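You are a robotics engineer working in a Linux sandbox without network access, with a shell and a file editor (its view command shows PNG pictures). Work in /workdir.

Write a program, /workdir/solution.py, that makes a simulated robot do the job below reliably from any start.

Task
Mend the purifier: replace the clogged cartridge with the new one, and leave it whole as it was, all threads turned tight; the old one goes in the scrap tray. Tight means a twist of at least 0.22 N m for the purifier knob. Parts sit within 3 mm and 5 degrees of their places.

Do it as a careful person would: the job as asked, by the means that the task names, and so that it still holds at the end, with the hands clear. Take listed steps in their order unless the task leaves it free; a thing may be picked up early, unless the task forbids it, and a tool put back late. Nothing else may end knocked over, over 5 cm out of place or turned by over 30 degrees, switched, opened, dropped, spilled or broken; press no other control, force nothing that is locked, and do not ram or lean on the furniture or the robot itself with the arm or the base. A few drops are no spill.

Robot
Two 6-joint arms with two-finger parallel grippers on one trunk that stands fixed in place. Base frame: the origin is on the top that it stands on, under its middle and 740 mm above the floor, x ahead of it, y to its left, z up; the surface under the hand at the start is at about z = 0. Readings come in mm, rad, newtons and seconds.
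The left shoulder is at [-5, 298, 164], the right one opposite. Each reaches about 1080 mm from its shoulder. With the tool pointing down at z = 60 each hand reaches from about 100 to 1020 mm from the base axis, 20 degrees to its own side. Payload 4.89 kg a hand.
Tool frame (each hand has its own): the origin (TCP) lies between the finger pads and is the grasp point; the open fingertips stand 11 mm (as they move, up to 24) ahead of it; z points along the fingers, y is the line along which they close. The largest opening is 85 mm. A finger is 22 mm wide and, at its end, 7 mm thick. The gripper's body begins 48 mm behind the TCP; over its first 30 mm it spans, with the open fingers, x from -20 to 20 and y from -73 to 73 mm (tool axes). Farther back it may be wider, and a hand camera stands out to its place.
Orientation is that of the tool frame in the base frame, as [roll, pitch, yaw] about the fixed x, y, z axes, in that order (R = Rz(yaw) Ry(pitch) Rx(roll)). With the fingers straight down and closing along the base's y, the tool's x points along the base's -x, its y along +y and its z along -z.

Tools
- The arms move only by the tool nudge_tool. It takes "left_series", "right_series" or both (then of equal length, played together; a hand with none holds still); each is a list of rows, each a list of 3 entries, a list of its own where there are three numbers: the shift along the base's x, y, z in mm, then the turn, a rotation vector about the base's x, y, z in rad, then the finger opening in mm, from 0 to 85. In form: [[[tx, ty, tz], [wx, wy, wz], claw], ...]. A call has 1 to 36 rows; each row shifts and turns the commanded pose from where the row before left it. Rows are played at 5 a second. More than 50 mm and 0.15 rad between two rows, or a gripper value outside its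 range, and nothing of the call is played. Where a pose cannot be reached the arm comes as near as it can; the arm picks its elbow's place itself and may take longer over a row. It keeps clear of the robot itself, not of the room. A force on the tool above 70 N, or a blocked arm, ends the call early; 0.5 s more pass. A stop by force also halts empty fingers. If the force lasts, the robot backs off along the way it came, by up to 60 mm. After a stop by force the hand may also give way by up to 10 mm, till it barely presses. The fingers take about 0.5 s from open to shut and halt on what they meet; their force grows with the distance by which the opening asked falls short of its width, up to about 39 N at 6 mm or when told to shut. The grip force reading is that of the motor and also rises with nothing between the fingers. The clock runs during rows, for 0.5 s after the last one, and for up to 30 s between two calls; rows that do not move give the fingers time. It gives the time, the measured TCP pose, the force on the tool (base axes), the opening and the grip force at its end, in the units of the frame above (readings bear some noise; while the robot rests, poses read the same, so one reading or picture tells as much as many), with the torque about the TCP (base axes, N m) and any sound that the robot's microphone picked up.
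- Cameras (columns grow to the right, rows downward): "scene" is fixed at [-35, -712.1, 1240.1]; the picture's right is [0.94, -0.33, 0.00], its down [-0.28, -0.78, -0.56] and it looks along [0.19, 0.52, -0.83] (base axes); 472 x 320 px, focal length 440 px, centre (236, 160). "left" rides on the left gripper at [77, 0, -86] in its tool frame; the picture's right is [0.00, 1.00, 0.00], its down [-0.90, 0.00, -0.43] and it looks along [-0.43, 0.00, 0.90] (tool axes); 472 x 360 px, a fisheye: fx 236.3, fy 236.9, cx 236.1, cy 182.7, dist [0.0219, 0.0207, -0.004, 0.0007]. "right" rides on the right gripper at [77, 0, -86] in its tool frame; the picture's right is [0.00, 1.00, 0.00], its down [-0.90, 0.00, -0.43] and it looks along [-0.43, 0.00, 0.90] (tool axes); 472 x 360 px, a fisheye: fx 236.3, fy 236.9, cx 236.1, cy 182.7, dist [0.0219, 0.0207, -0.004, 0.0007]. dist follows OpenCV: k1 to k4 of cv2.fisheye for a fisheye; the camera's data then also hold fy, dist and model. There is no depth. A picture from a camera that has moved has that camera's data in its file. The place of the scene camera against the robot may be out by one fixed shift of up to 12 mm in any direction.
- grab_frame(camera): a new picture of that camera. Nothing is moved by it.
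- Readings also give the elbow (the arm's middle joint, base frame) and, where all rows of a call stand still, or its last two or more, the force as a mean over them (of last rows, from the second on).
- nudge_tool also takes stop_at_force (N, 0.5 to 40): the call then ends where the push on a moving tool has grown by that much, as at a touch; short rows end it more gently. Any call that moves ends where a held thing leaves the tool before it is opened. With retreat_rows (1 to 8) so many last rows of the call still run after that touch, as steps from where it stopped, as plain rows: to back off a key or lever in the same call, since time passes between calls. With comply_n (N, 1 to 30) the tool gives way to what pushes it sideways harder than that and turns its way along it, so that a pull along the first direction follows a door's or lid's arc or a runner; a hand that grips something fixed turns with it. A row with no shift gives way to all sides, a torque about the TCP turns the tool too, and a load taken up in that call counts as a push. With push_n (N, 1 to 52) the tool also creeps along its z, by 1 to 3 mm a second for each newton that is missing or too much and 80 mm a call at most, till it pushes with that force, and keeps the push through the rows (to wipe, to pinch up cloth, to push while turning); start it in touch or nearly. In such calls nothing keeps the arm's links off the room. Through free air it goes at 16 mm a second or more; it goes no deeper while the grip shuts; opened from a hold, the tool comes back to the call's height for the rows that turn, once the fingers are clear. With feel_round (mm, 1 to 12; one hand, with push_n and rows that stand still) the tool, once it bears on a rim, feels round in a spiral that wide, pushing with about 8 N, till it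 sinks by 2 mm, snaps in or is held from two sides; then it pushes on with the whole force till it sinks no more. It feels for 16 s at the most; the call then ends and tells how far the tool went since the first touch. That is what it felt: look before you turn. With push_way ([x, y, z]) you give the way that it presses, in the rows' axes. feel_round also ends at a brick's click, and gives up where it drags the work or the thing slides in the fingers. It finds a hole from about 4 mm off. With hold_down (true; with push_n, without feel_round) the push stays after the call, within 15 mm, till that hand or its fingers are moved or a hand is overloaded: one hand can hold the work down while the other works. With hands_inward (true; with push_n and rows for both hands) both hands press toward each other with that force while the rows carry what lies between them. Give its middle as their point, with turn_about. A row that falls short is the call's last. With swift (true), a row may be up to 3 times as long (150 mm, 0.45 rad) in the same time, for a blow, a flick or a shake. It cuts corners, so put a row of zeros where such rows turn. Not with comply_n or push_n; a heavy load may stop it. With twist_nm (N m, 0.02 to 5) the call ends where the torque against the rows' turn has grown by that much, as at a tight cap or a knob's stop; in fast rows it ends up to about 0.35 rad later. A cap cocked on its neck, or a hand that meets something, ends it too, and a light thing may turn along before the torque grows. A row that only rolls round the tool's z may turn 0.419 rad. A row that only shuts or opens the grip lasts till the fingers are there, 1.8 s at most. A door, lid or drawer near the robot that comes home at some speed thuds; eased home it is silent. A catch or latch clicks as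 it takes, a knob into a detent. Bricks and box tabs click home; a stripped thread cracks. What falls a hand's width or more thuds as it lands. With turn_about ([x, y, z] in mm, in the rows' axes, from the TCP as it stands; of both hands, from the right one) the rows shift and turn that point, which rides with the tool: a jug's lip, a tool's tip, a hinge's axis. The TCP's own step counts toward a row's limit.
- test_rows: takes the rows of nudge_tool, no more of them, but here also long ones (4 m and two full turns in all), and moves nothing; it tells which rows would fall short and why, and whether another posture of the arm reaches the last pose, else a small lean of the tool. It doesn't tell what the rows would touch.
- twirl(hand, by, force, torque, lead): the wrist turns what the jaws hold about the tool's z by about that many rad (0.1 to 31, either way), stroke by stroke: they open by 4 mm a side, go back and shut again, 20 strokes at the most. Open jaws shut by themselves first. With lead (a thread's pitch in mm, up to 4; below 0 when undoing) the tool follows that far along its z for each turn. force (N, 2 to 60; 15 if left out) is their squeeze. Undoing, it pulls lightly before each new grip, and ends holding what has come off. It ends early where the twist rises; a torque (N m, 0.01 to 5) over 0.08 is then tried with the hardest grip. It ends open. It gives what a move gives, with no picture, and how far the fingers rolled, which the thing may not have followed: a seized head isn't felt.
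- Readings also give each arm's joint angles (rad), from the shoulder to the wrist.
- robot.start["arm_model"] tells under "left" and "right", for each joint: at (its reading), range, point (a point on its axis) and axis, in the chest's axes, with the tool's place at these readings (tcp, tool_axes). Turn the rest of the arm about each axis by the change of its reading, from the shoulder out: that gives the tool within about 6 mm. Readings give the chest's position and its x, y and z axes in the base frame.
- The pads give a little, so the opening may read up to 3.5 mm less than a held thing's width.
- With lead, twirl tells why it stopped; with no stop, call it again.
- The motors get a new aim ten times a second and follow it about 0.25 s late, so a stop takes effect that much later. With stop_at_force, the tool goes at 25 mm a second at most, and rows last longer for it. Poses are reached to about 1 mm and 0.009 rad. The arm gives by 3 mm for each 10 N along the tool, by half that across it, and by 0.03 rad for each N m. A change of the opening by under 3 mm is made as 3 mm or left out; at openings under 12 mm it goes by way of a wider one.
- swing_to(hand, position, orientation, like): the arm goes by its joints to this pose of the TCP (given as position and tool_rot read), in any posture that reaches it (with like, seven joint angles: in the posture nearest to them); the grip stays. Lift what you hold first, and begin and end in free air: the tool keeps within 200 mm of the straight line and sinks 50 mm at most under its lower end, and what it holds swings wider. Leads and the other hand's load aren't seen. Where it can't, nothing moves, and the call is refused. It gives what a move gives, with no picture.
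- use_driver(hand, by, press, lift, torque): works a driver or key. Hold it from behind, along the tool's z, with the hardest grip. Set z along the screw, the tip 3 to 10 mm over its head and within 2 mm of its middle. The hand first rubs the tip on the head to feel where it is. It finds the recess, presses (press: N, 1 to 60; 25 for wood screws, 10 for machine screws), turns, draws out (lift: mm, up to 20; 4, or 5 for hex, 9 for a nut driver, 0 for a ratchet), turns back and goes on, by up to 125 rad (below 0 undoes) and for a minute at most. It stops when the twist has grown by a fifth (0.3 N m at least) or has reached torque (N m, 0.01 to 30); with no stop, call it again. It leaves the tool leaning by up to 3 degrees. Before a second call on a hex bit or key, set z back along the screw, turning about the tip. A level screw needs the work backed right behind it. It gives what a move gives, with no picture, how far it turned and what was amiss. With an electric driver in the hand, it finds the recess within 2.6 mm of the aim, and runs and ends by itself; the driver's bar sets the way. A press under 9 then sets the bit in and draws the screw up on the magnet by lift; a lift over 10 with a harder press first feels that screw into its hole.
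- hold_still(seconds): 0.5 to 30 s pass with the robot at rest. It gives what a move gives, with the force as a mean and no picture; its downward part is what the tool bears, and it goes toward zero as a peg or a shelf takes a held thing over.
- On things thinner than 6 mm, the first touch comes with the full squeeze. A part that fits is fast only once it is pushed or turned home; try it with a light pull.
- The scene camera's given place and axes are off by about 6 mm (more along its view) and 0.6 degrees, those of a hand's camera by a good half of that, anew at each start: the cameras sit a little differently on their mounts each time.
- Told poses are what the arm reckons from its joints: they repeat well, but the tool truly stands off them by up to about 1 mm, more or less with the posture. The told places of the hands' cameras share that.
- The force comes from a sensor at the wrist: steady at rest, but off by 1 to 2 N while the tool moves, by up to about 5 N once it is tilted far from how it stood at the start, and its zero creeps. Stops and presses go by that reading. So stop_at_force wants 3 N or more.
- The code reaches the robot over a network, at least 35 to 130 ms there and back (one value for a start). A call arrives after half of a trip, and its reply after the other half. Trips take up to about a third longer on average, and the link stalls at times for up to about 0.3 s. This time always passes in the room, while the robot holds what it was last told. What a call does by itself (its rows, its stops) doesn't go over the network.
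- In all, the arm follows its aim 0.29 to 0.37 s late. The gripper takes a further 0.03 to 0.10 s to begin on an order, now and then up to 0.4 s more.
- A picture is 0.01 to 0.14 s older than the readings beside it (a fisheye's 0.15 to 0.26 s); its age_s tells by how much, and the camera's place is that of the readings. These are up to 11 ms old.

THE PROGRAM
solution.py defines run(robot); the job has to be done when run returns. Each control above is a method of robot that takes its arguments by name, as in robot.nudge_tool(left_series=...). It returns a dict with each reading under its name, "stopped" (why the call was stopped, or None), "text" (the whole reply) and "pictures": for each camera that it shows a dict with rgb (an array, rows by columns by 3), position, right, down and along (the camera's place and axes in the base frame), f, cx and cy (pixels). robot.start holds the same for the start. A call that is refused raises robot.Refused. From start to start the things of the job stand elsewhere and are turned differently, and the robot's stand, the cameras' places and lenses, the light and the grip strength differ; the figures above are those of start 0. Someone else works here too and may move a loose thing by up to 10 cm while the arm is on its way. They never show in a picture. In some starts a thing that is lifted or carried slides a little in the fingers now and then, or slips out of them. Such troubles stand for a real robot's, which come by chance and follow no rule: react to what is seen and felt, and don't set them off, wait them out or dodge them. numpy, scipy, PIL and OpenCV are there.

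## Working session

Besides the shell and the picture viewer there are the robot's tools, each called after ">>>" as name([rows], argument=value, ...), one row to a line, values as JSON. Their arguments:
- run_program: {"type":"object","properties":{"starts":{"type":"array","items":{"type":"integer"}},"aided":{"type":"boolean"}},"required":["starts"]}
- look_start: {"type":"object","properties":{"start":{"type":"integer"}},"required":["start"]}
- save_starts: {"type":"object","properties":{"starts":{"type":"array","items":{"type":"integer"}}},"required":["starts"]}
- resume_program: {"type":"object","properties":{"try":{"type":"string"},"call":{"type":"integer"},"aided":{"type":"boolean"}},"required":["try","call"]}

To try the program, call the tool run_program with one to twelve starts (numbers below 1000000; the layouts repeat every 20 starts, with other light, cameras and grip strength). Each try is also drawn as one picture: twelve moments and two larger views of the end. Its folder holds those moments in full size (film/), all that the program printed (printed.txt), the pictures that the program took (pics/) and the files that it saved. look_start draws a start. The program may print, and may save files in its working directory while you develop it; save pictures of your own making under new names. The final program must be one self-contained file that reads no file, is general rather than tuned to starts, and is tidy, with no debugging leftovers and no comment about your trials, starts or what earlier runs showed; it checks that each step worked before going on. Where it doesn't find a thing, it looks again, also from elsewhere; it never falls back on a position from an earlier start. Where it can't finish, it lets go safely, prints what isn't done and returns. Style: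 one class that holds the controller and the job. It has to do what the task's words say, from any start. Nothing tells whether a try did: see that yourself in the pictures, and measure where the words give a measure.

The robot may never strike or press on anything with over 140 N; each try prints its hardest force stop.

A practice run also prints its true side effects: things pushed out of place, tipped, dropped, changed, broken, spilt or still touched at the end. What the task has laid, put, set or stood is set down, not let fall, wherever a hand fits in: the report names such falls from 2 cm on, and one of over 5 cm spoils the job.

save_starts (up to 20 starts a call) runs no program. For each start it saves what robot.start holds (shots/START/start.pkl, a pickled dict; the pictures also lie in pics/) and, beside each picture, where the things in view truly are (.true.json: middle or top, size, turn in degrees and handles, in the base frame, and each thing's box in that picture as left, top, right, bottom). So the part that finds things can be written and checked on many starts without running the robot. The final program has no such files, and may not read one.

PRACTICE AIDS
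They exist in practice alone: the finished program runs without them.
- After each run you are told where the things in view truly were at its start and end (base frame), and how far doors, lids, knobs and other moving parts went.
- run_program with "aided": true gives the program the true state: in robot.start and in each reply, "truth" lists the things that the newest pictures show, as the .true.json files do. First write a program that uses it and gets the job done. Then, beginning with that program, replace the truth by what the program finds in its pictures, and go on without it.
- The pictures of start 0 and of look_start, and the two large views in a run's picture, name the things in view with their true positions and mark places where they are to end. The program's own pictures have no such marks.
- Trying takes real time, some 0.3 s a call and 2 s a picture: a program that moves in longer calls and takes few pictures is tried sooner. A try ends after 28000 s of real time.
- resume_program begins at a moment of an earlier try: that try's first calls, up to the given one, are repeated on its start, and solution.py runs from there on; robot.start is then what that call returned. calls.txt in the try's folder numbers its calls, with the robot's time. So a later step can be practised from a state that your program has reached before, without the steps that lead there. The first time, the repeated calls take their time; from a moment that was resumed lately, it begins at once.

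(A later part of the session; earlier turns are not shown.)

```bash
cd /workdir && cat dev/build.sh && dev/build.sh && wc solution.py && awk 'length>120' solution.py | head && ls dev dev/src runs | head -100
```

```text
#!/bin/bash
# usage: build.sh [dev [extra.py]]
cd /workdir
cat dev/src/[a-y]_*.py > solution.py
if [ "$1" = dev ]; then cat dev/hook.py >> solution.py; [ -n "$2" ] && cat "$2" >> solution.py; fi
python3 -m py_compile solution.py && rm -rf __pycache__ && wc -l solution.py
1407 solution.py
 1407  9235 76720 solution.py
dev:
body_drag.py
build.sh
cam.py
colours.py
ed.py
evald.py
evalheld.py
evall.py
explib.py
falses.py
holes.py
hook.py
leaf.py
mkres.py
mkresume.py
mont.py
nearsim.py
off.py
plansim.py
src
src_v1
src_v2
src_v3
src_v4
t.py
t2.py
t3.py
t4.py
t5.py
unaided.py
x_drop.py
x_near.py
x_res.py
x_resume.py
x_testrows.py
x_twist.py

dev/src:
a_head.py
b_arms.py
c_vision.py
d_finding.py
e_maps.py
f_handling.py
g_job.py
y_run.py

runs:
002_start2
003_start2
004_start2
005_start2
006_start2
007_start2
008_start2
009_start2
010_start2
011_start2
012_start2
013_start0
013_start1
013_start10
013_start3
013_start4
013_start5
013_start6
013_start7
013_start8
013_start9
014_start0
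014_start1
014_start17
014_start4
014_start5
014_start7
014_start8
014_start9
015_start8
016_start0
016_start1
016_start17
016_start4
016_start7
016_start8
017_start10
017_start11
017_start12
017_start13
017_start14
017_start15
017_start16
017_start17
017_start18
017_start19
017_start3
017_start7
018_start13
019_start13
020_start20
```

```bash
cd /workdir && sed -n 1,520p solution.py
```

```text
"""Replace the cartridge of a counter-top water purifier.

One hand undoes the knob, sets knob and housing aside, takes the clogged cartridge to the scrap
tray, fits the new one and closes the purifier again, while the other arm waits out of the way.
Everything is found with the hand camera, by fitting the outlines of the known shapes. A part that
slips from the fingers is looked for, stood up and taken again.

Lengths are in mm and angles in rad. A stance of the hand is [x, y, z, yaw, pitch]; the pose of a
part is its middle and the axis toward its top.
"""
import re
from contextlib import suppress
from itertools import islice, product
from types import SimpleNamespace as Record

import cv2
import numpy as np
from scipy.spatial.transform import Rotation

X, Y, Z = np.eye(3)
RISE = np.array([0.0, 0.0, 1.0, 0.0, 0.0])
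STILL = [0.0, 0.0, 0.0]
SIDES = {'left': 1, 'right': -1}

# The loose parts. A shape is a stack of circles (height over the part's middle, radius) in the
# part's colour, and core is the half length of what lies between two shapes; seat is the height of
# the part's middle in the purifier; hold is where the TCP takes it, over its middle. Where the ends
# differ, hole gives the end (1 top, -1 bottom) that has a small hole, and how bright that is at most.
CAPS = [[(41, 20.2), (47.5, 20.7)], [(-47.5, 20.7), (-41, 20.2)]]
PARTS = {
    'knob': Record(radius=18, height=20, seat=142, hold=15, colour='dark', core=0, hole=(-1, 0.7),
                   shapes=[[(-10, 16.3), (3.7, 18.2), (10, 12.6)]]),
    'housing': Record(radius=29, height=108, seat=78, hold=38, colour='blue', core=0, hole=(1, 0.45),
                      shapes=[[(-54, 28.8), (50.7, 28.8), (54, 25.9)]]),
    'clogged cartridge': Record(radius=21, height=95, seat=71.5, hold=38, colour='olive', core=41, hole=None,
                                shapes=CAPS),
    'new cartridge': Record(radius=21, height=95, seat=71.5, hold=38, colour='green', core=41, hole=None,
                            shapes=CAPS),
}
KNOB, HOUSING, OLD, NEW = PARTS

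ROD_TOP = 141
SNAG = 108  # the height of the housing's open end when it hangs on the rod
LEAD = 1.25  # the pitch of the knob's thread
TWIST = 0.38  # N m, with a good margin over the 0.22 that counts as tight
FOOT = Record(radius=63, top=24)
TRAY = Record(half=np.array([75, 65]), rim=30, floor=4)
LEAFLET = Record(half=210, depth=193, height=265)

PITCHES = (0, -0.3, 0.3, -0.55, 0.55, -0.8, 0.8)
RISKS = {14: 0, 8: 4, 3: 15, 0: 25}  # what a grip costs with so much room round the hand
FARTHEST = 660  # how far ahead the arm may go
WOOD = np.array([200.0, 170.0, 120.0])
STRIP = np.array(list(product(range(100, 360, 10), range(-400, 400, 10), [0])))  # mostly bare table

# Upright columns (x, y, radius, top) round what is in the way. The purifier's are given from its
# axis, with x toward the spout: foot, collar, rod, lugs, valve block, the spout's riser and its arch.
# Those of rod and spout are wide enough not to pass between the points that stand for the hand.
PURIFIER = [(0, 0, FOOT.radius, FOOT.top), (0, 0, 37, 35), (0, 0, 11, ROD_TOP), (0, 72, 11, 8), (0, -72, 11, 8),
            (70, 0, 14, 28), (88, 0, 14, 28), (82, 25, 10, 22), (92, 0, 9, 153)]
ARCH = Record(columns=[(92 + 1.5 * i, -7.5 * i, 9, 153) for i in range(1, 11)], underside=102)
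MAST = [(-10, 0, 60, 90), (-25, 0, 30, 900), (35, 15, 34, 118), (35, -15, 34, 118)]

# The underside of a ball as thick as the arm.
BOWL = np.array([(x, y, -np.sqrt(55 ** 2 - x ** 2 - y ** 2))
                 for x, y in product(range(-48, 49, 12), repeat=2) if np.hypot(x, y) < 55])

# The cells of the table's maps.
CELL = 4.0
GRID = np.stack(np.meshgrid(np.arange(-300, 1000, CELL), np.arange(-800, 800, CELL), indexing='ij'), axis=-1)


class PurifierJob:
    def __init__(self, robot):
        self.robot = robot
        self.state = robot.start
        self.hand = 'left'
        self.claw = 85.0
        chest, axes = np.array(self.state['chest position']), np.array(self.state['chest axes'])
        self.bases = {hand: (chest + self.state['arm_model'][hand]['point'][0] @ axes)[:2] for hand in SIDES}
        self.wall = self.bases['left'][1] + 85
        self.mount, self.cast, self.exposure = np.zeros(6), None, 1.0
        self.table = np.zeros(GRID.shape[:2], bool)
        self.centre = self.spout = self.tray = self.leaflet = self.held = self.round = None
        self.poses, self.last_places = {}, {}
        self.tried = []

    # ------------------------------------------------------------------ geometry

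    @staticmethod
    def turn(vector):
        return cv2.Rodrigues(np.asarray(vector, float))[0]

    @staticmethod
    def wrap(angle):
        return (angle + np.pi) % (2 * np.pi) - np.pi

    @staticmethod
    def level(angle):
        return np.array([np.cos(angle), np.sin(angle), 0.0])

    @staticmethod
    def apart(first, second):
        """The distance between two places, seen from above."""
        return np.linalg.norm(first[..., :2] - second[..., :2], axis=-1)

    @staticmethod
    def ring(axis, count):
        """Unit vectors evenly round an axis."""
        first = np.cross(axis, Y if abs(axis[1]) < 0.8 else X)
        first /= np.linalg.norm(first)
        angles = np.arange(count)[:, None] * 2 * np.pi / count
        return np.cos(angles) * first + np.sin(angles) * np.cross(axis, first)

    def orientation(self, stance):
        return self.turn(stance[3] * Z) @ self.turn(stance[4] * Y) @ np.diag([-1.0, 1.0, -1.0])

    def heading(self, wrist):
        """The direction of the arm's plane when the wrist is over this place."""
        x, y = wrist[:2] - self.bases[self.hand]
        return np.arctan2(y, x) + SIDES[self.hand] * np.arcsin(134 / max(np.hypot(x, y), 134))

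    def posture(self, stance):
        """Points along the left arm in a stance, from the wrist to the elbow, and whether the arm can take it."""
        base, forward = self.bases['left'], self.orientation(stance)[:, 2]
        wrist = stance[:3] - 242 * forward
        heading = self.heading(wrist)
        ahead, across = self.level(heading), self.level(heading + np.pi / 2)
        link = np.cross(forward, across)
        bend = wrist - 100 * link / np.linalg.norm(link)
        out, up = (bend[:2] - base) @ ahead[:2], bend[2] - 164
        span = np.clip(np.hypot(out, up), 205, 805)
        lift = np.arctan2(up, out) + np.arccos((425 ** 2 + span ** 2 - 392 ** 2) / (2 * 425 * span))
        elbow = np.r_[base, 164] + 425 * (np.cos(lift) * ahead + np.sin(lift) * Z)
        arm = np.vstack([wrist, bend, bend + 64 * across, np.linspace(bend + 127 * across, elbow, 9)])
        in_range = out > 20 and 205 < span < 805 and abs(stance[3] - heading) < 2.85 - abs(stance[4]) / 2
        off_walls = arm[:, 1].max() < self.wall and arm[:, 0].max() < FARTHEST
        shoulder_free = all((pose.middle[:2] - base) @ ahead[:2] > 95 for pose in self.poses.values()
                            if pose.middle[2] > 40 and self.apart(pose.middle, base) < 250)
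        return np.vstack([arm, bend + 175 * across]), in_range and off_walls and shoulder_free

    @staticmethod
    def hand_boxes(opening):
        """The gripper as boxes in the tool frame (low and high corner); body and camera come last."""
        half = opening / 2
        tip = np.sqrt(57 ** 2 - (half - 5) ** 2) - 32
        finger = [((-11, half, tip - 20), (11, half + 8, tip)),
                  ((-11, half, tip - 40), (11, half + 14, tip - 20)),
                  ((-18, half - 2, tip - 62), (18, half + 24, tip - 38)),
                  ((-19, min(half, 22), -64), (19, half + 31, min(tip - 52, -44)))]
        mirrored = [((low[0], -high[1], low[2]), (high[0], -low[1], high[2])) for low, high in finger]
        span = 63 + 0.12 * opening
        return finger + mirrored + [((-20, -span, -78), (20, span, -62)),
                                    ((-40, -48, -190), (40, 48, -72)), ((40, -16, -120), (98, 16, -83))]

    @staticmethod
    def box_points(box, spacing):
        sides = [np.linspace(low, high, int((high - low) / spacing) + 2) for low, high in zip(*box)]
        points = np.stack(np.meshgrid(*sides), axis=-1).reshape(-1, 3)
        return points[np.sum((points == box[0]) | (points == box[1]), axis=1) >= 1]

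    # ------------------------------------------------------------------ moving the arm

    def reading(self, name):
        return np.array(self.state[f'{self.hand}_{name}'], float)

    def tool(self):
        """The TCP and the tool's axes."""
        return self.reading('position'), Rotation.from_euler('xyz', self.reading('tool_rot')).as_matrix()

    def stance(self):
        """The hand's stance; its yaw runs on past a half turn, as the wrist does."""
        position, rotation = self.tool()
        joints = self.reading('joint angles')
        rough = SIDES[self.hand] * (joints[6] - joints[0])
        yaw = rough + self.wrap(np.arctan2(-rotation[0, 1], rotation[1, 1]) - rough)
        return np.r_[position, yaw, np.arctan2(rotation[2, 0], -rotation[2, 2])]

    def moves(self, stances):
        """The shifts and turns that lead from where the tool is through these stances."""
        position, rotation = self.tool()
        for stance in stances:
            aim = self.orientation(stance)
            yield stance[:3] - position, Rotation.from_matrix(aim @ rotation.T).as_rotvec()
            position, rotation = stance[:3], aim

    def series(self, moves):
        rows = [[list(map(float, shift)), list(map(float, turn)), float(self.claw)] for shift, turn in moves]
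        return {f'{self.hand}_series': rows}

    def shortfalls(self, stances):
        """Ask the robot which of these stances, counted from 1, it could not take, as for its own body."""
        text = self.robot.test_rows(**self.series(self.moves(stances)))['text']
        return [int(row) for row in re.findall(r'\d+', text.partition('(')[0])]

    def can_reach(self, stance):
        """Whether the arm could come down into a stance, with some play."""
        way = np.linspace(self.stance(), stance, 5)
        way[:, 2] = stance[2] + 150
        steps = (stance + 70 * RISE, self.behind(stance), stance - 8 * RISE)
        near = [step + [0, 0, 0, swing, 0] for step in steps for swing in (-0.15, 0.15)]
        return max(self.shortfalls([*way, *near]), default=0) <= len(way)

    def play(self, moves, **options):
        """Play rows of (shift, turn) and tell why they were stopped, if they were."""
        self.state = self.robot.nudge_tool(**self.series(moves), **options)
        stop, elbow = self.state['stopped'] or '', self.reading('elbow')[1]
        if 'blocked' in stop and elbow > self.wall - 30:
            self.wall = min(self.wall, elbow - 20)
        if self.held and ('left the tool' in stop or self.reading('grip_width') < 14):
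            name, pose, self.held = self.held.name, self.held_pose(), None
            self.last_places[name] = pose.middle - 50 * pose.axis
            raise RuntimeError(f'the {name} slipped from the fingers')
        return stop

    def pause(self, rows, **options):
        return self.play([(STILL, STILL)] * rows, **options)

    def grip(self, opening):
        self.claw = min(opening, 85.0)
        self.pause(3)

    def follow(self, stances, step, touch=None):
        """Move through these stances, step mm a row. With touch (N), tell whether the hand met something."""
        path = [self.stance()]
        for goal in stances:
            change = goal - path[-1]
            count = int(max(np.linalg.norm(change[:3]) / step, np.linalg.norm(change[3:]) / 0.12)) + 1
            path.extend(np.linspace(path[-1], goal, count + 1)[1:])
        for first in range(1, len(path), 36):
            leg = path[first:first + 36]
            stop = self.play(self.moves(leg), **({'stop_at_force': touch} if touch else {}))
            if stop and touch:
                return True
            if stop or np.linalg.norm((self.stance() - leg[-1]) * [1, 1, 1, 80, 80]) > 8:
                raise RuntimeError(f'the arm did not get where it was sent ({stop or "it fell short"})')
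        return False

    def settle(self, stance):
        """Make the last small step to a stance, until the readings agree with it."""
        for _ in range(3):
            if np.linalg.norm((self.stance() - stance) * [1, 1, 0.3, 20, 100]) > 0.6:
                self.follow([stance], 10)

    def fold_away(self, hand):
        """Draw an arm up and in, with its shoulder turned back from the table."""
        working, self.hand = self.hand, hand
        start, side = self.stance(), SIDES[hand]
        heading = self.heading(start)
        out = (start[:2] - self.bases[hand]) @ self.level(heading)[:2]
        legs = np.vstack([np.linspace([heading, out, start[2] + 30], [heading, 260, 620], 4),
                          np.linspace([heading, 260, 620], [-0.8 * side, 200, 700], 6)[1:]])
        stances = []
        for angle, out, height in legs:
            offset = out * self.level(angle) + 134 * self.level(angle - side * np.pi / 2)
            stances.append(np.r_[self.bases[hand] + offset[:2], height, angle, 0])
        try:
            self.follow(stances, 40)
        finally:
            self.hand = working

    # ------------------------------------------------------------------ cameras

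    def balanced(self, view):
        """A picture's colours, scaled so that the wooden top always looks the same. The camera's cast
        is taken once, from the strip of table in front of the robot; its exposure changes all the time."""
        rgb = view.lens['rgb'].astype(np.float32)
        if self.cast is None:
            strip = self.sample(rgb, self.project(view, STRIP))
            strip = strip[(strip.min(axis=1) > 30) & (strip.max(axis=1) < 250)]
            self.cast = np.float32(WOOD / WOOD[1] / np.median(strip / strip[:, 1:2], axis=0))
        glare = rgb[..., 0] >= 250
        red, green, blue = cv2.split(rgb * self.cast)
        red[glare] = np.maximum(red, WOOD[0] / WOOD[1] * green)[glare]
        wood = (blue < 0.8 * green) & (red > 1.06 * green) & (green > 0.7 * red) & (green > 60)
        if wood.mean() > 0.02:
            self.exposure = float(WOOD[1] / np.median(green[wood]))
        return self.exposure * cv2.merge([red, green, blue])

    def make_view(self, picture):
        """A hand camera's picture with its colours sorted and the own fingers masked."""
        left, _, right = np.linalg.svd(np.column_stack([picture[k] for k in ('right', 'down', 'along')]))
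        held = {self.held.name: self.held_pose()} if self.held else {}
        view = Record(lens=picture, origin=np.array(picture['position']), axes=left @ right, held=held)
        rgb = view.rgb = self.balanced(view)
        red, green, blue = cv2.split(cv2.GaussianBlur(rgb, (0, 0), 0.7))
        bright, dim = np.maximum(np.maximum(red, green), blue), np.minimum(np.minimum(red, green), blue)
        view.shade = {'blue': blue - red, 'green': np.minimum(green - red, green - blue), 'dark': -bright,
                      'olive': green - 1.4 * red}
        view.mask = {
            'blue': (blue > 1.08 * red + 12) & (blue > 1.04 * green + 5),
            'green': (red < 0.92 * green - 3) & (blue < 0.92 * green - 3) & (green - red > 0.58 * (green - blue)),
            'olive': (red < 0.98 * green - 1) & (blue < 0.85 * green - 4) & (green - red < 0.58 * (green - blue)),
            'dark': (bright < 135) & (bright - dim < np.where(bright < 100, 42, 25)),
            'red': (red > 1.7 * green + 10) & (red > 1.7 * blue + 10),
            'white': (red > 90) & (blue > 0.72 * red) & (blue > 0.8 * green) & (red > 0.8 * blue),
            'wood': (red > 80) & (green > 0.76 * red) & (green < red) & (blue > 0.38 * red) & (blue < 0.8 * green),
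        }
        rows, columns = np.indices(rgb.shape[:2])
        blind = (np.hypot(columns - picture['cx'], rows - picture['cy']) > 258).astype(np.uint8)
        position, rotation = self.tool()
        for box in self.hand_boxes(self.reading('grip_width'))[:-2]:
            pixels = self.project(view, position + self.box_points(box, 10) @ rotation.T)
            cv2.fillConvexPoly(blind, cv2.convexHull(np.round(pixels).astype(np.int32)), 1)
        view.clear = cv2.dilate(blind, np.ones((5, 5), np.uint8)) == 0
        return view

    def camera(self, view, change=np.zeros(6)):
        """The camera's place and axes, with the correction of its mount."""
        mount = self.mount + change
        return view.origin + view.axes @ mount[:3], view.axes @ self.turn(mount[3:])

    @staticmethod
    def distortion(lens, angle):
        return 1 + sum(k * angle ** (2 * i + 2) for i, k in enumerate(lens['dist']))

    def project(self, view, points, change=np.zeros(6)):
        origin, axes = self.camera(view, change)
        local, lens = (points - origin) @ axes, view.lens
        off = np.hypot(local[..., 0], local[..., 1]) + 1e-9
        angle = np.minimum(np.arctan2(off, local[..., 2]), 1.6)
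        scale = angle * self.distortion(lens, angle) / off
        return local[..., :2] * scale[..., None] * [lens['f'], lens['fy']] + [lens['cx'], lens['cy']]

    def unproject(self, view, pixels, height):
        """Where the rays through these pixels meet a level plane."""
        origin, axes = self.camera(view)
        lens = view.lens
        flat = (pixels - np.array([lens['cx'], lens['cy']])) / [lens['f'], lens['fy']]
        off = angle = np.linalg.norm(flat, axis=-1, keepdims=True) + 1e-9
        for _ in range(6):
            angle = off / self.distortion(lens, angle)
        rays = np.concatenate([flat / off * np.sin(angle), np.cos(angle)], axis=-1) @ axes.T
        return origin + rays * (height - origin[2]) / np.minimum(rays[..., 2:], -0.05)

    @staticmethod
    def sample(image, pixels):
        pixels = np.asarray(pixels, np.float32)
        grid = pixels.reshape(-1, 1, 2) if pixels.ndim == 2 else pixels
        values = cv2.remap(image.astype(np.float32, copy=False), grid, None, cv2.INTER_LINEAR)
        return values.reshape(pixels.shape[:-1] + image.shape[2:])

    # ------------------------------------------------------------------ outlines of the parts

    @staticmethod
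    def pierces(origin, points, middle, axis, radius, half):
        """Whether the lines of sight to these points pass through a cylinder."""
        start, rays = origin - middle, points - origin
        rise = rays @ axis + 1e-9
        ends = np.sort((np.array([[-half], [half]]) - start @ axis) / rise, axis=0)
        first, last = np.maximum(ends[0], 0), np.minimum(ends[1], 1)
        start, rays = start - (start @ axis) * axis, rays - rise[:, None] * axis
        nearest = np.clip(-(rays @ start) / (np.sum(rays ** 2, axis=1) + 1e-9), first, last)
        return (first < last) & (np.linalg.norm(start + nearest[:, None] * rays, axis=1) < radius)

    def outline(self, view, name, pose):
        """The points of a part's outline in a view, their pixels and normals, and which are in sight."""
        part, origin = PARTS[name], self.camera(view)[0]
        ring = self.ring(pose.axis, 48)
        sight = (pose.middle - origin) / np.linalg.norm(pose.middle - origin)
        plane = self.ring(sight, 4)[:2].T
        points, normals = [], []
        for shape in part.shapes:
            corners = np.vstack([pose.middle + height * pose.axis + radius * ring for height, radius in shape])
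            flat = (corners - origin) @ plane / np.maximum((corners - origin) @ sight, 1)[:, None]
            hull = corners[cv2.convexHull((1000 * flat).astype(np.float32), returnPoints=False)[:, 0]]
            loop = np.vstack([hull, hull[:1]])
            way = np.r_[0, np.cumsum(np.linalg.norm(np.diff(self.project(view, loop), axis=0), axis=1))]
            stops = np.linspace(0, way[-1], 72, endpoint=False)
            loop = np.column_stack([np.interp(stops, way, loop[:, i]) for i in range(3)])
            pixels = self.project(view, loop)
            normal = (np.roll(pixels, -1, axis=0) - np.roll(pixels, 1, axis=0))[:, ::-1] * [1, -1]
            normal *= np.sign(np.sum(normal * (pixels - pixels.mean(axis=0))))
            points.append(loop)
            normals.append(normal / (np.linalg.norm(normal, axis=1, keepdims=True) + 1e-9))
        points, normals = np.vstack(points), np.vstack(normals)
        seen = self.in_sight(view, name, pose, points)
        points, normals = points[seen], normals[seen]
        return Record(points=points, pixels=self.project(view, points), normals=normals, share=seen.mean())

    def solids(self, name, poses):
        """The purifier's foot and the parts other than this one, as cylinders (middle, axis, radius, half length)."""
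        solids = [(other.middle, other.axis, PARTS[key].radius + 1, PARTS[key].height / 2 - 1)
                  for key, other in poses.items()
                  if key != name and not (name == HOUSING and PARTS[key].core and self.on_rod(other))]
        if self.centre is not None:
            solids += [(self.centre + 12 * Z, Z, 62, 11), (self.centre + 28 * Z, Z, 37, 9)]
        return solids

    def in_sight(self, view, name, pose, points):
        """Which points of a part are hidden neither by the fingers, the purifier nor any part."""
        solids = self.solids(name, {**self.poses, **view.held})
        if PARTS[name].core:
            solids.append((pose.middle, pose.axis, PARTS[name].radius - 1.5, PARTS[name].core))
        seen = self.sample(view.clear, self.project(view, points)) > 0.99
        for solid in solids:
            seen &= ~self.pierces(self.camera(view)[0], points, *solid)
        return seen

    def filled(self, view, name, pose):
        """The share of a part's coloured shapes that shows the colour, of what is in sight. For a lying
        cartridge the lit upper side of its caps will do, but bare table must not show between them."""
        def share(spokes):
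            points = np.vstack([pose.middle + height * pose.axis + part.radius * spokes
                                for shape in part.shapes for height in np.linspace(shape[0][0], shape[-1][0], 5)[1:-1]])
            seen = self.in_sight(view, name, pose, points)
            return self.sample(view.mask[part.colour], self.project(view, points))[seen].sum() / max(seen.sum(), 1)

        part, ring = PARTS[name], self.ring(pose.axis, 12)
        if not part.core or abs(pose.axis[2]) > 0.5:
            return share(0.72 * ring)
        core = self.project(view, pose.middle + np.linspace(-25, 25, 6)[:, None, None] * pose.axis + 15 * ring)
        if self.sample(view.mask['wood'] & view.clear, core).sum() > 0.7 * self.sample(view.clear, core).sum():
            return 0.0
        return max(share(0.72 * ring), share(0.95 * ring[ring[:, 2] > 0.3]))

    def edges(self, view, name, outline, reach):
        """How far out along each normal the part's colour ends in the picture, and whether it does."""
        colour = PARTS[name].colour
        steps = np.arange(-reach - 1.5, reach + 1.6, 0.5)
        lines = outline.pixels[:, None] + steps[:, None] * outline.normals[:, None]
        shade = self.sample(view.shade[colour], lines)
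        inside = self.sample(view.mask[colour], lines)
        fall = shade[:, :-4] - shade[:, 4:]
        backed = np.maximum(inside[:, :-4], inside[:, 1:-3]) > 0.3
        merit = np.where(backed, 1.0, 0.35) * fall * np.exp(-0.5 * (steps[2:-2] / reach) ** 2)
        best, index = np.clip(merit.argmax(axis=1), 1, fall.shape[1] - 2), np.arange(len(fall))
        before, peak, after = (fall[index, best + i] for i in (-1, 0, 1))
        fine = np.clip(0.25 * (after - before) / np.maximum(2 * peak - before - after, 1e-3), -0.5, 0.5)
        return steps[2:-2][best] + fine, peak > 9

    def agreement(self, view, name, pose):
        """The share of the visible outline that the picture bears out, and the share that is visible."""
        outline = self.outline(view, name, pose)
        if len(outline.points) < 12:
            return 0.0, 0.0
        offset, found = self.edges(view, name, outline, 3)
        mask = view.mask[PARTS[name].colour]
        inside, outside = (self.sample(mask, outline.pixels + step * outline.normals) for step in (-1.5, 3))
        return np.mean((found & (np.abs(offset) < 1.5)) * (0.6 + 0.4 * inside) - 0.7 * outside), outline.share

    def fit(self, views, name, pose, shifts, tilts=(), mount=(), reaches=(10, 6, 4, 2.5, 2.5)):
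        """Fit a part's pose to the views. Each of shifts, tilts and mount lists the ways in which
        the middle, the axis and the camera's mount are free, scaled to how far they may be off."""
        ways = np.array([np.r_[way, np.zeros(9)] for way in shifts] + [np.r_[STILL, way, np.zeros(6)] for way in tilts]
                        + [np.r_[np.zeros(6), way] for way in mount])
        total = np.zeros(len(ways))
        for reach in reaches:
            system, error = np.eye(len(ways)), -total
            for view in views:
                outline = self.outline(view, name, pose)
                if len(outline.points) < 12:
                    continue
                offset, found = self.edges(view, name, outline, reach)
                slopes = []
                for way in 1e-3 * ways:
                    moved = outline.points + way[:3] + np.cross(way[3:6], outline.points - pose.middle)
                    drift = self.project(view, moved, way[6:]) - outline.pixels
                    slopes.append(1e3 * np.sum(drift * outline.normals, axis=1))
                slopes = np.array(slopes)
                weight = found / (1 + (offset / (0.35 * reach)) ** 2)
                system += (slopes * weight) @ slopes.T
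                error = error + (slopes * weight) @ offset
            step = np.linalg.solve(system, error)
            total += step
            change = step @ ways
            pose = Record(middle=pose.middle + change[:3], axis=self.turn(change[3:6]) @ pose.axis)
            self.mount = self.mount + change[6:]
        return pose

    # ------------------------------------------------------------------ finding the parts

    def look(self):
        """Take a picture once the hand is at rest."""
        self.pause(1)
        return self.make_view(self.robot.grab_frame(camera=self.hand)['pictures'][self.hand])

    def seated(self, name):
        return Record(middle=self.centre + PARTS[name].seat * Z, axis=Z)

    def on_rod(self, pose):
        return self.apart(pose.middle, self.centre) < 8 and pose.axis[2] > 0.95

    def hangs(self, name, pose):
        """Whether the housing hangs at a slant, with its open end caught on the rod."""
        mouth = pose.middle - PARTS[name].height / 2 * pose.axis
        return name == HOUSING and not self.on_rod(pose) and np.linalg.norm(mouth - self.centre - SNAG * Z) < 25

    def floor(self, place):
        """The height of what a part rests on at a place."""
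        return FOOT.top if self.apart(place, self.centre) < FOOT.radius else TRAY.floor * self.in_tray(place)

    @staticmethod
    def depth(name, axis):
        """How far a part reaches below its middle."""
        return PARTS[name].height / 2 * abs(axis[2]) + PARTS[name].radius * np.hypot(*axis[:2])

    def refine(self, views, name, pose):
        """Fit a pose within the freedom that its way of resting leaves."""
        if self.on_rod(pose):
            return self.fit(views, name, pose, [0.5 * X, 0.5 * Y, 8 * Z])
        if self.hangs(name, pose):
            return self.fit(views, name, pose, 8 * np.eye(3), [0.2 * X, 0.2 * Y, 0.2 * Z])
        if abs(pose.axis[2]) > 0.99:
            return self.fit(views, name, pose, [20 * X, 20 * Y])
        reach = PARTS[name].height / 2
        propped = (self.apart(pose.middle, self.centre) < FOOT.radius + reach
                   or self.in_tray(pose.middle, -reach) and not self.in_tray(pose.middle, reach))
        play = 8 if propped else 1
        return self.fit(views, name, pose, [20 * X, 20 * Y, play * Z], [0.4 * Z, 0.03 * play * np.cross(pose.axis, Z)])

    @staticmethod
    def patches(view, colour, least):
        """The middles of the patches of a colour that have at least so many pixels, and of their thick parts."""
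        depth = cv2.distanceTransform((view.mask[colour] & view.clear).astype(np.uint8), cv2.DIST_L2, 5)
        found = []
        for level in (0, 4, 8, 14):
            _, _, sizes, middles = cv2.connectedComponentsWithStats((depth > level).astype(np.uint8))
            found += [middle for middle in middles[1:][sizes[1:, cv2.CC_STAT_AREA] >= (5 if level else least)]
                      if all(np.linalg.norm(middle - other) > 6 + level for other in found)]
```

```bash
cd /workdir && sed -n 520,960p solution.py
```

```text
                      if all(np.linalg.norm(middle - other) > 6 + level for other in found)]
        return found

    def guesses(self, view, name):
        """Poses that could account for the patches of a part's colour in a view."""
        part = PARTS[name]
        cap = part.core and part.core + 4
        ways = [(Z, up * Z) for up in ((cap,) if cap else np.array([0, 0.15, 0.3]) * part.height)]
        ways += [(axis, cap * axis + up * Z) for axis in self.ring(Z, 16) for up in ((0, 17) if cap else (0,))]
        poses = [Record(middle=self.seated(name).middle + lift * Z, axis=Z) for lift in (0, 11)]
        for tilt, side in product((0.5, 0.85) if name == HOUSING else (), self.ring(Z, 12)):
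            axis = self.turn(tilt * side) @ Z
            poses.append(Record(middle=self.centre + SNAG * Z + part.height / 2 * axis, axis=axis))
        for pixel in self.patches(view, part.colour, 25):
            for (axis, offset), floor in product(ways, (0, TRAY.floor, FOOT.top)):
                middle = self.unproject(view, pixel, floor + self.depth(name, axis) + offset[2]) - offset
                if abs(self.floor(middle) - floor) < 1:
                    poses.append(Record(middle=middle, axis=axis))
        return [pose for pose in poses if self.is_open(pose.middle) and self.filled(view, name, pose) > 0.2]

    def merit(self, view, name, pose):
        """How well a view bears out a pose, from 0 to 1; None where too little of the part is in sight."""
        score, share = self.agreement(view, name, pose)
        return score * min(1.0, 1.4 * self.filled(view, name, pose)) * (0.8 + 0.2 * share) if share > 0.4 else None

    def is_possible(self, name, pose):
        """Whether a part could rest like this: not sunk into the table or another thing, nor in the air."""
        part = PARTS[name]
        if self.on_rod(pose):
            return -4 < pose.middle[2] - part.seat < 25
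        if self.hangs(name, pose):
            return True
        waist = pose.middle + (part.radius - 6) * self.ring(pose.axis, 8)
        inner = np.vstack([waist + end * (part.height / 2 - 5) * pose.axis for end in (-1, 0, 1)])
        overlaps = any(self.pierces(pose.middle, inner, *solid).any() for solid in self.solids(name, self.poses))
        gap = pose.middle[2] - self.depth(name, pose.axis) - self.floor(pose.middle)
        return self.is_open(pose.middle) and not overlaps and -8 < gap < 35

    def hole_contrast(self, view, name, pose):
        """The brightness of the middle of the end that faces the camera, against that round it;
        None where that end is not seen well enough."""
        origin, ring = self.camera(view)[0], self.ring(pose.axis, 8)
        face = pose.middle + np.sign((origin - pose.middle) @ pose.axis) * PARTS[name].height / 2 * pose.axis
        facing = (origin - face) @ (face - pose.middle) / (PARTS[name].height / 2)
        if 330 * facing < np.sum((origin - face) ** 2) or not self.in_sight(view, name, pose, face + 10 * ring).all():
            return None
        light = cv2.GaussianBlur(view.rgb.max(axis=2), (0, 0), 1.2)
        spots = face + np.vstack([STILL, 2 * ring, 4 * ring])
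        around = np.sort(self.sample(light, self.project(view, spots[:, None] + 7 * ring)))[:, 1]
        return np.min(self.sample(light, self.project(view, spots)) / around)

    def right_way_up(self, view, name, pose):
        """Turn a pose end for end where the hole in one end of the part shows that it lies the other way."""
        contrast = self.hole_contrast(view, name, pose) if PARTS[name].hole and not self.on_rod(pose) else None
        if contrast is None:
            return pose
        end, brightest = PARTS[name].hole
        sign = np.sign((self.camera(view)[0] - pose.middle) @ pose.axis) * (end if contrast < brightest else -end)
        return self.refine([view], name, Record(middle=pose.middle, axis=sign * pose.axis))

    def detect(self, views, name, least=0.3):
        """The pose of a part that the views bear out best, if they show the part. One that lies is
        taken to have toppled with its top away from where it last was."""
        best = None
        for guess in [guess for view in views[-3:] for guess in self.guesses(view, name)]:
            pose = self.refine(views, name, guess)
            merits = [merit for view in views if (merit := self.merit(view, name, pose)) is not None]
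            merit = np.mean(merits or [0]) - 0.15 * (pose.axis[2] < 0.95)
            if merit > least and self.is_possible(name, pose):
                best, least = pose, merit
        if best and best.axis[2] < 0.5 and name in self.last_places:
            best.axis = best.axis * np.copysign(1, (best.middle - self.last_places[name])[:2] @ best.axis[:2])
        return best

    def coarseness(self, view, place):
        """How far along the table one pixel of a view reaches at a place."""
        sight = self.camera(view)[0] - place
        return sight @ sight / (view.lens['f'] * max(sight[2], 1))

    def track(self, view, name):
        """Bring a part's pose up to date, as far as the view is sharp enough; tell whether it shows the part.
        What looks like the part far from its known place is not believed."""
        known = self.poses.get(name)
        pose = known and self.refine([view], name, known)
        merit = self.merit(view, name, pose) if pose else 0
        if merit is None:
            return False
        if merit < 0.35 or not self.is_possible(name, pose):
            pose = self.detect([view], name, 0.5 if known else 0.3)
        if not pose or known and self.apart(known.middle, pose.middle) > 150:
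            return False
        coarseness = self.coarseness(view, pose.middle)
        if not known and coarseness > 3.5:
            return False
        if known and known.axis @ pose.axis < -0.9:
            pose.axis = -pose.axis
        if not known or coarseness < 1.5 or self.apart(known.middle, pose.middle) > 5 * coarseness:
            self.poses[name] = self.right_way_up(view, name, pose)
            self.last_places[name] = pose.middle - 50 * self.poses[name].axis
        return True

    def observe(self):
        """Look, and follow up all that may have moved. Gives the names of the loose parts in sight."""
        view = self.look()
        if self.held:
            self.track_held(view)
        self.track_tray(view)
        self.table |= self.top_view([view], 'wood', 0) > 0.5
        return [name for name in PARTS if not (self.held and self.held.name == name) and self.track(view, name)]

    def grasp(self, name, pose, stance):
        """How a part lies in the tool frame once the fingers, which centre it, have closed."""
        rotation = self.orientation(stance)
        middle, axis = (pose.middle - stance[:3]) @ rotation * [1, 0, 1], pose.axis @ rotation * [1, 0, 1]
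        return Record(name=name, middle=middle, axis=axis / np.linalg.norm(axis))

    def carried(self, held, stance):
        """The pose of a part that is held so, in a stance."""
        rotation = self.orientation(stance)
        return Record(middle=stance[:3] + rotation @ held.middle, axis=rotation @ held.axis)

    def held_pose(self):
        return self.carried(self.held, self.stance())

    def track_held(self, view):
        """See whether the held part has slid or, if it is long, swung in the fingers; the less, the likelier."""
        name, known, (pivot, rotation) = self.held.name, self.held_pose(), self.tool()
        swings = (0,) if name == KNOB else (0, -0.17, 0.17, -0.35, 0.35, -0.55, 0.55)
        options = []
        for slide, swing in product((0, 4, 9, 15, 22), swings):
            if slide < 0.55 * self.depth(name, known.axis):
                turn = self.turn(swing * rotation[:, 1])
                guess = Record(middle=pivot + turn @ (known.middle - pivot - slide * Z), axis=turn @ known.axis)
                pose = self.fit([view], name, guess, [0.7 * X, 0.7 * Y, 2 * Z], [0.03 * rotation[:, 1]])
                change = np.linalg.norm(pose.middle - known.middle) + 50 * np.linalg.norm(pose.axis - known.axis)
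                options.append((self.agreement(view, name, pose)[0] - 0.006 * change, pose))
        self.held = self.grasp(name, max(options, key=lambda option: option[0])[1], self.stance())

    def lookouts(self, first):
        """Stances high over the table from which to search, beginning with those near a place.
        They stay over the height of the leaflet until it is known where that stands."""
        places = np.array([(x, y) for x in (220, 430) for y in (-330, -110, 110, 330)])
        places = np.vstack([first[:2], places[self.apart(places, first) > 60]])
        terrain, points = self.terrain(20), self.hand_points(85)
        for swing, place in product((0, 1.6, -1.6), places[np.argsort(self.apart(places, first))]):
            heights = (340, 280, 220) if self.leaflet else (340,)
            stances = (np.r_[place, height, self.heading(place) + swing, 0] for height in heights)
            yield from islice((stance for stance in stances if self.has_room(terrain, stance, points, 0)), 1)

    def search(self, name):
        """Look from one lookout after another until a part is seen. Until the hand has got hold of
        something, a new search goes on with the same round."""
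        self.round = self.round or self.lookouts(self.stance())
        for stance in self.round:
            self.travel(stance)
            if name in self.observe():
                return
        raise LookupError(f'the {name} is nowhere to be seen')

    def locate(self, name):
        if name not in self.poses:
            self.search(name)
        return self.poses[name]

    def find_purifier(self):
        """Find the purifier by its housing. Views from all round give its axis and the camera's mount."""
        views, sightings = [], []
        for stance in self.lookouts(np.array([220.0, -110.0])):
            self.travel(stance)
            views.append(self.look())
            for pixel in self.patches(views[-1], 'blue', 150):
                guess = Record(middle=self.unproject(views[-1], pixel, PARTS[HOUSING].seat), axis=Z)
                pose = self.fit(views[-1:], HOUSING, guess, [20 * X, 20 * Y])
                if (self.merit(views[-1], HOUSING, pose) or 0) > 0.4:
                    sightings.append(pose)
            votes = [sum(self.apart(one.middle, other.middle) < 15 for other in sightings) for one in sightings]
            if len(views) >= 5 and max(votes, default=0) > 1:
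                break
        else:
            raise LookupError('the purifier is nowhere to be seen')
        pose = sightings[np.argmax(votes)]
        self.centre = pose.middle * [1, 1, 0]
        self.poses = {name: self.seated(name) for name in (KNOB, HOUSING, OLD)}
        for height, swing in ((340, 1.6), (210, 1.6), (210, -1.6), (340, -1.6), (340, 0), (210, 0)):
            self.travel(np.r_[self.centre[:2], height, self.heading(self.centre) + swing, 0])
            views.append(self.look())
        for _ in range(2):
            pose = self.fit(views[-6:], HOUSING, pose, [20 * X, 20 * Y], mount=np.diag([4, 4, 4, 0.008, 0.008, 0.008]))
            self.centre = pose.middle * [1, 1, 0]
            self.poses = {name: self.seated(name) for name in (KNOB, HOUSING, OLD)}
        return views

    # ------------------------------------------------------------------ maps of the table

    def top_view(self, views, colour, *heights):
        """Where any of the views, looking down steeply enough, shows a colour on all of these level planes."""
        def shows(view, height):
            pixels = self.project(view, np.dstack([GRID, np.full(GRID.shape[:2], height)]))
            steep = self.apart(GRID, view.origin) < 1.8 * (view.origin[2] - height)
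            return steep * self.sample(view.mask[colour] & view.clear, pixels)
        return np.max([np.min([shows(view, height) for height in heights], axis=0) for view in views], axis=0)

    def match(self, picture, boxes, angles):
        """The place and turn at which rectangles (low corner, high corner, weight) best fit a top view."""
        steps = np.arange(-56, 57) * CELL
        offsets = np.stack(np.meshgrid(steps, steps, indexing='ij'), axis=-1)
        best = Record(score=-np.inf)
        for angle in angles:
            axes = self.turn(angle * Z)[:2, :2]
            local = offsets @ axes
            areas = [(np.all((local > low) & (local < high), axis=-1), weight) for low, high, weight in boxes]
            scores = cv2.filter2D(picture, -1, sum(weight * area / area.sum() for area, weight in areas))
            if scores.max() > best.score:
                best = Record(score=scores.max(), place=GRID.reshape(-1, 2)[scores.argmax()], axes=axes)
        return best

    def find_tray(self, views):
        red = self.top_view(views, 'red', TRAY.floor, TRAY.rim) - self.top_view(views, 'wood', TRAY.rim / 2)
        tray = self.match(red, [(-TRAY.half, TRAY.half, 1)], np.radians(np.arange(0, 180, 6)))
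        self.tray = tray if tray.score > 0.4 else None

    def track_tray(self, view):
        """Find the tray anew where it is not known, or where bare table shows along the inside of its rim."""
        if self.tray:
            border = self.in_tray(GRID, 8) & ~self.in_tray(GRID, 20)
            if self.top_view([view], 'wood', TRAY.rim / 2)[border].mean() < 0.15:
                return
        self.find_tray([view])

    def count(self, views, colour, points):
        """In how many of the views each of these points shows a colour."""
        return sum(self.sample(view.mask[colour] & view.clear, self.project(view, points)) for view in views)

    def find_leaflet(self, views):
        """The leaflet faces the robot and leans back. Its foot is where bare table gives way to paper,
        and its sides are where the paper ends on that slope."""
        paper = (self.top_view(views, 'white', 0) - self.top_view(views, 'wood', 0)) * (GRID[..., 0] < FARTHEST)
        half = LEAFLET.half
        edge = [((0, -half), (30, half), 1), ((-30, -half), (0, half), -1)]
        leaflet = self.match(paper, edge, np.radians(np.arange(-36, 37, 2)))
        if leaflet.score > 0.9:
            height, along = np.meshgrid([10.0, 30, 50, 70], np.arange(-2 * half, 2 * half + 1, CELL))
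            depth = height * LEAFLET.depth / LEAFLET.height
            face = np.dstack([leaflet.place + np.dstack([depth, along]) @ leaflet.axes.T, height])
            paper = np.sum(self.count(views, 'white', face) - self.count(views, 'wood', face), axis=1)
            middle = np.convolve(paper, np.ones(int(2 * half / CELL)), 'same').argmax()
            self.leaflet = Record(place=leaflet.place + along[middle, 0] * leaflet.axes[:, 1], axes=leaflet.axes)

    def find_spout(self, views):
        """The spout rises from the white block that stands out from the purifier's foot."""
        def white(*angles):
            block = [self.centre + 22 * Z + out * self.level(angle) for angle in angles for out in range(72, 96, 4)]
            return self.count(views, 'white', np.array(block)).sum()

        self.spout = max(np.radians(np.arange(0, 360, 3)),
                         key=lambda angle: white(angle - 0.06, angle + 0.06) - white(angle - 0.4, angle + 0.4))

    def in_tray(self, place, margin=0):
        if not self.tray:
            return False
        return np.all(np.abs((place[..., :2] - self.tray.place) @ self.tray.axes) < TRAY.half - margin, axis=-1)

    def is_open(self, place):
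        """Whether a part could be here, rather than in the robot's feet or behind the pictures on the leaflet."""
        if self.leaflet:
            depth, along = (place[:2] - self.leaflet.place) @ self.leaflet.axes
            if depth > 0 and abs(along) < LEAFLET.half + 0.6 * depth:
                return False
        feet = np.array([MAST[0][:2], *self.bases.values()])
        return self.apart(feet, place).min() > 75 and self.apart(place, self.centre) < 600

    def columns(self, without, arch):
        """What stands on the table, the leaflet apart, as upright columns (x, y, radius, top), without one part.
        If that part is on the rod, the rod and all else on it are left out with it."""
        bare = without in self.poses and self.on_rod(self.poses[without])
        columns = list(MAST)
        for hand, base in self.bases.items():
            columns.append((*base, 80, 230))
            if hand != self.hand:
                angle = SIDES[hand] * (self.state[f'{hand}_joint angles'][0] + np.pi / 2)
                columns.append((*(base + 140 * self.level(-angle)[:2]), 85, 900))
        if self.spout is not None:
            axes = self.turn(self.spout * Z)[:2, :2]
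            columns += [(*(self.centre[:2] + axes @ (x, y)), radius, top)
                        for x, y, radius, top in PURIFIER + arch * ARCH.columns if x or y or not bare]
        if self.tray:
            rim = [corner * TRAY.half for along in np.linspace(-1, 1, 26) for side in (-1, 1)
                   for corner in (np.array([along, side]), np.array([side, along]))]
            columns += [(*(self.tray.place + self.tray.axes @ point), 3, TRAY.rim) for point in rim]
        for name, pose in self.poses.items():
            part, lean = PARTS[name], np.hypot(*pose.axis[:2])
            if name != without and not (bare and self.on_rod(pose)):
                reach = max(part.height / 2 - 0.7 * part.radius * lean, 0)
                for x, y, z in pose.middle + np.linspace(-reach, reach, 7)[:, None] * pose.axis:
                    columns.append((x, y, part.radius, z + part.radius * lean))
        return columns

    def terrain(self, margin, without=None, arch=True):
        """The height of what stands on each cell, with a margin round it."""
        heights = np.zeros(GRID.shape[:2], np.float32)
        for x, y, radius, top in sorted(self.columns(without, arch), key=lambda column: column[3]):
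            row, column, size = (round(16 * length / CELL) for length in (*([x, y] - GRID[0, 0]), radius + margin))
            cv2.circle(heights, (column, row), size, float(top + margin), -1, shift=4)
        if self.leaflet:
            depth, along = np.moveaxis((GRID - self.leaflet.place) @ self.leaflet.axes, -1, 0)
            under = (np.abs(along) < LEAFLET.half + margin) & (depth < LEAFLET.depth + margin)
            heights = np.maximum(heights, under * (depth + 2 * margin) * LEAFLET.height / LEAFLET.depth)
        return heights

    @staticmethod
    def lookup(grid, points):
        cells = np.clip(np.round((points[..., :2] - GRID[0, 0]) / CELL).astype(int), 0, np.array(grid.shape) - 1)
        return grid[cells[..., 0], cells[..., 1]]

    @staticmethod
    def room(free):
        """How far each cell is from the nearest that is not free."""
        return CELL * cv2.distanceTransform(free.astype(np.uint8), cv2.DIST_L2, 5)

    def free_spots(self, name):
        """Patches of bare table, near the purifier, with room round them for the hand; the best come first."""
        terrain = self.terrain(0)
        bare = cv2.morphologyEx(self.table.astype(np.uint8), cv2.MORPH_CLOSE, np.ones((3, 3), np.uint8)) > 0
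        margin = self.room(bare & (terrain == 0)) - PARTS[name].radius
        elbow_room = self.room(terrain < 60)
        merit = np.minimum(margin, 55) + 0.6 * np.minimum(elbow_room, 115) - 0.15 * self.apart(GRID, self.centre)
        out = self.apart(GRID, self.bases[self.hand])
        left = (margin > 10) & (out > 280) & (out < 780) & (GRID[..., 0] > 120)
        while left.any():
            spot = GRID[left][merit[left].argmax()]
            left &= self.apart(GRID, spot) > 50
            yield spot

    def tray_spots(self):
        shifts = ((0, 0), (24, 0), (-24, 0), (0, 18), (0, -18))
        return [self.tray.place + self.tray.axes @ shift for shift in shifts if self.tray]

    # ------------------------------------------------------------------ ways over the table

    def hand_points(self, opening, held=None):
        """Points all over the gripper and what it holds, in the tool frame."""
        points = [self.box_points(box, 14) for box in self.hand_boxes(opening)]
        if held:
            part, ring = PARTS[held.name], self.ring(held.axis, 12)
            points += [held.middle + along * part.height * held.axis + out * part.radius * ring
                       for along in np.linspace(-0.5, 0.5, 7) for out in (0.5, 1)]
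        return np.vstack(points)

    def headroom(self, terrain, stance, points, under=None):
        """How far the hand and the arm could sink from a stance before they meet the terrain.
        If the terrain under the spout's arch is given, that counts for all that is low enough."""
        arm = self.posture(stance)[0][:, None] + BOWL
        points = np.vstack([stance[:3] + points @ self.orientation(stance).T, *arm])
        heights = self.lookup(terrain, points)
        if under is not None:
            heights = np.where(points[:, 2] < ARCH.underside, self.lookup(under, points), heights)
        return np.min(points[:, 2] - heights)

    def has_room(self, terrain, stance, points, descent=100):
        """Whether the hand can come straight down into a stance, to within a touch."""
        return (all(self.posture(stance + height * RISE)[1] for height in (0, descent))
                and self.headroom(terrain, stance, points) > -3)

    def behind(self, stance, share=1.0):
        """The stance from which the hand goes into this one along its fingers, or a share of the way there."""
        return stance - np.r_[share * (55 + 55 * abs(stance[4])) * self.orientation(stance)[:, 2], 0, 0]

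    def can_enter(self, terrain, under, stance, points):
        """Whether the hand can come down behind a stance and go into it along its fingers."""
        way = (self.behind(stance, share) for share in (0, 0.33, 0.67))
        return (all(self.posture(step)[1] and self.headroom(terrain, step, points, under) > -3 for step in way)
                and self.has_room(terrain, self.behind(stance), points, 45))

    def route(self, corners, terrain, points):
        """The stances along straight legs, at heights that clear the terrain, and the cost of that way.
        A held part is kept low; the empty hand stays over all that can stand on the table."""
        path = [corners[0]]
        for goal in corners[1:]:
            count = int(max(self.apart(goal, path[-1]) / 20, np.abs(goal - path[-1])[3:].max() / 0.11)) + 1
            path.extend(np.linspace(path[-1], goal, count + 1)[1:])
        path = np.array(path)
        lowest = np.array([stance[2] - self.headroom(terrain, stance, points) + 11 for stance in path])
        lowest[[0, -1]] = np.maximum(lowest, path[:, 2])[[0, -1]]
        if not self.held:
            lowest = np.maximum(lowest, np.maximum(path[:, 2], 140))
        way = np.r_[0, np.cumsum(np.linalg.norm(np.diff(path, axis=0) * [1, 1, 0, 60, 90], axis=1) + 1)]
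        heights = np.max(lowest - 2.0 * np.maximum(np.abs(way[:, None] - way) - 12, 0), axis=1)
        path[:, 2] = np.minimum(heights, 380)
        awkward = sum(not self.posture(stance)[1] for stance in path)
        return path, np.gradient(way) @ (heights + 40) + 60 * np.abs(np.diff(heights)).sum() + 1e5 * awkward

    def travel(self, goal):
        """Go to a stance, round or over whatever is in the way."""
        start, points = self.stance(), self.hand_points(self.reading('grip_width'), self.held)
        terrain = np.maximum(self.terrain(16), TRAY.rim - 3)
        aside = np.r_[np.cross(goal[:3] - start[:3], Z) / max(self.apart(start, goal), 1), 0, 0]
        ways = [[start, goal]] + [[start, start + along * (goal - start) + side * off * aside, goal]
                                  for along, side, off in product((0.25, 0.5, 0.75), (1, -1), (40, 80, 130, 200))]
        path = min((self.route(way, terrain, points) for way in ways), key=lambda route: route[1])[0]
        self.follow([*path, goal], 26 if self.held else 45)

    # ------------------------------------------------------------------ planning grips and releases

    def yaws(self):
        """The hand's yaws, beginning with the one that it has at the purifier."""
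        return self.heading(self.centre) + np.array(sorted(range(-12, 13), key=abs)) * np.pi / 12

    @staticmethod
    def over(floor, stance):
        """A stance, raised if need be so that the shut fingers stay over a floor."""
        tips = 25 * np.cos(stance[4]) + 11 * abs(np.sin(stance[4]))
        return stance + max(floor + tips - stance[2], 0) * RISE

    def grips(self, name, pose):
        """The stances in which the fingers close across a part's axis; one that lies may be taken near an end."""
        upright, along = abs(pose.axis[2]) > 0.99, np.arctan2(pose.axis[1], pose.axis[0]) + np.pi * np.arange(-2, 3)
        ends = (0,) if upright or name == KNOB else (0, 1, -1)
        for end, pitch, yaw in product(ends, PITCHES, self.yaws() if upright else along):
            forward = self.orientation([*STILL, yaw, pitch])[:, 2]
            shift = (PARTS[name].hold - 10) * np.clip(end - pose.axis @ forward, -1, 1)
            point = pose.middle + shift * pose.axis - 10 * forward
            yield self.over(pose.middle[2] - self.depth(name, pose.axis), np.r_[point, yaw, pitch])

    @staticmethod
    def slant(held):
        """The pitch at which the hand would hold a part upright."""
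        return np.arctan2(held.axis[0], -held.axis[2])

    def leans(self, held):
        """The quarter turns from upright in which a part that is held so can be put down, fewest first."""
        return [lean for lean in (0, 1, -1, 2) if abs(self.wrap(self.slant(held) + lean * np.pi / 2)) < 0.95]

    def changes(self, held):
        """How often a part that is held so has yet to be put down and taken anew, to be held from above."""
        return (abs(self.slant(held)) > 0.15) + abs(self.leans(held)[0])

    def repeats(self, stance):
        """How many stances like this one have been tried in the present step of the job."""
        return sum(np.linalg.norm((stance - other) * [0.02, 0.02, 0, 1, 2]) < 0.5 for other in self.tried)

    def stance_for(self, held, place, yaw, lean=0):
```

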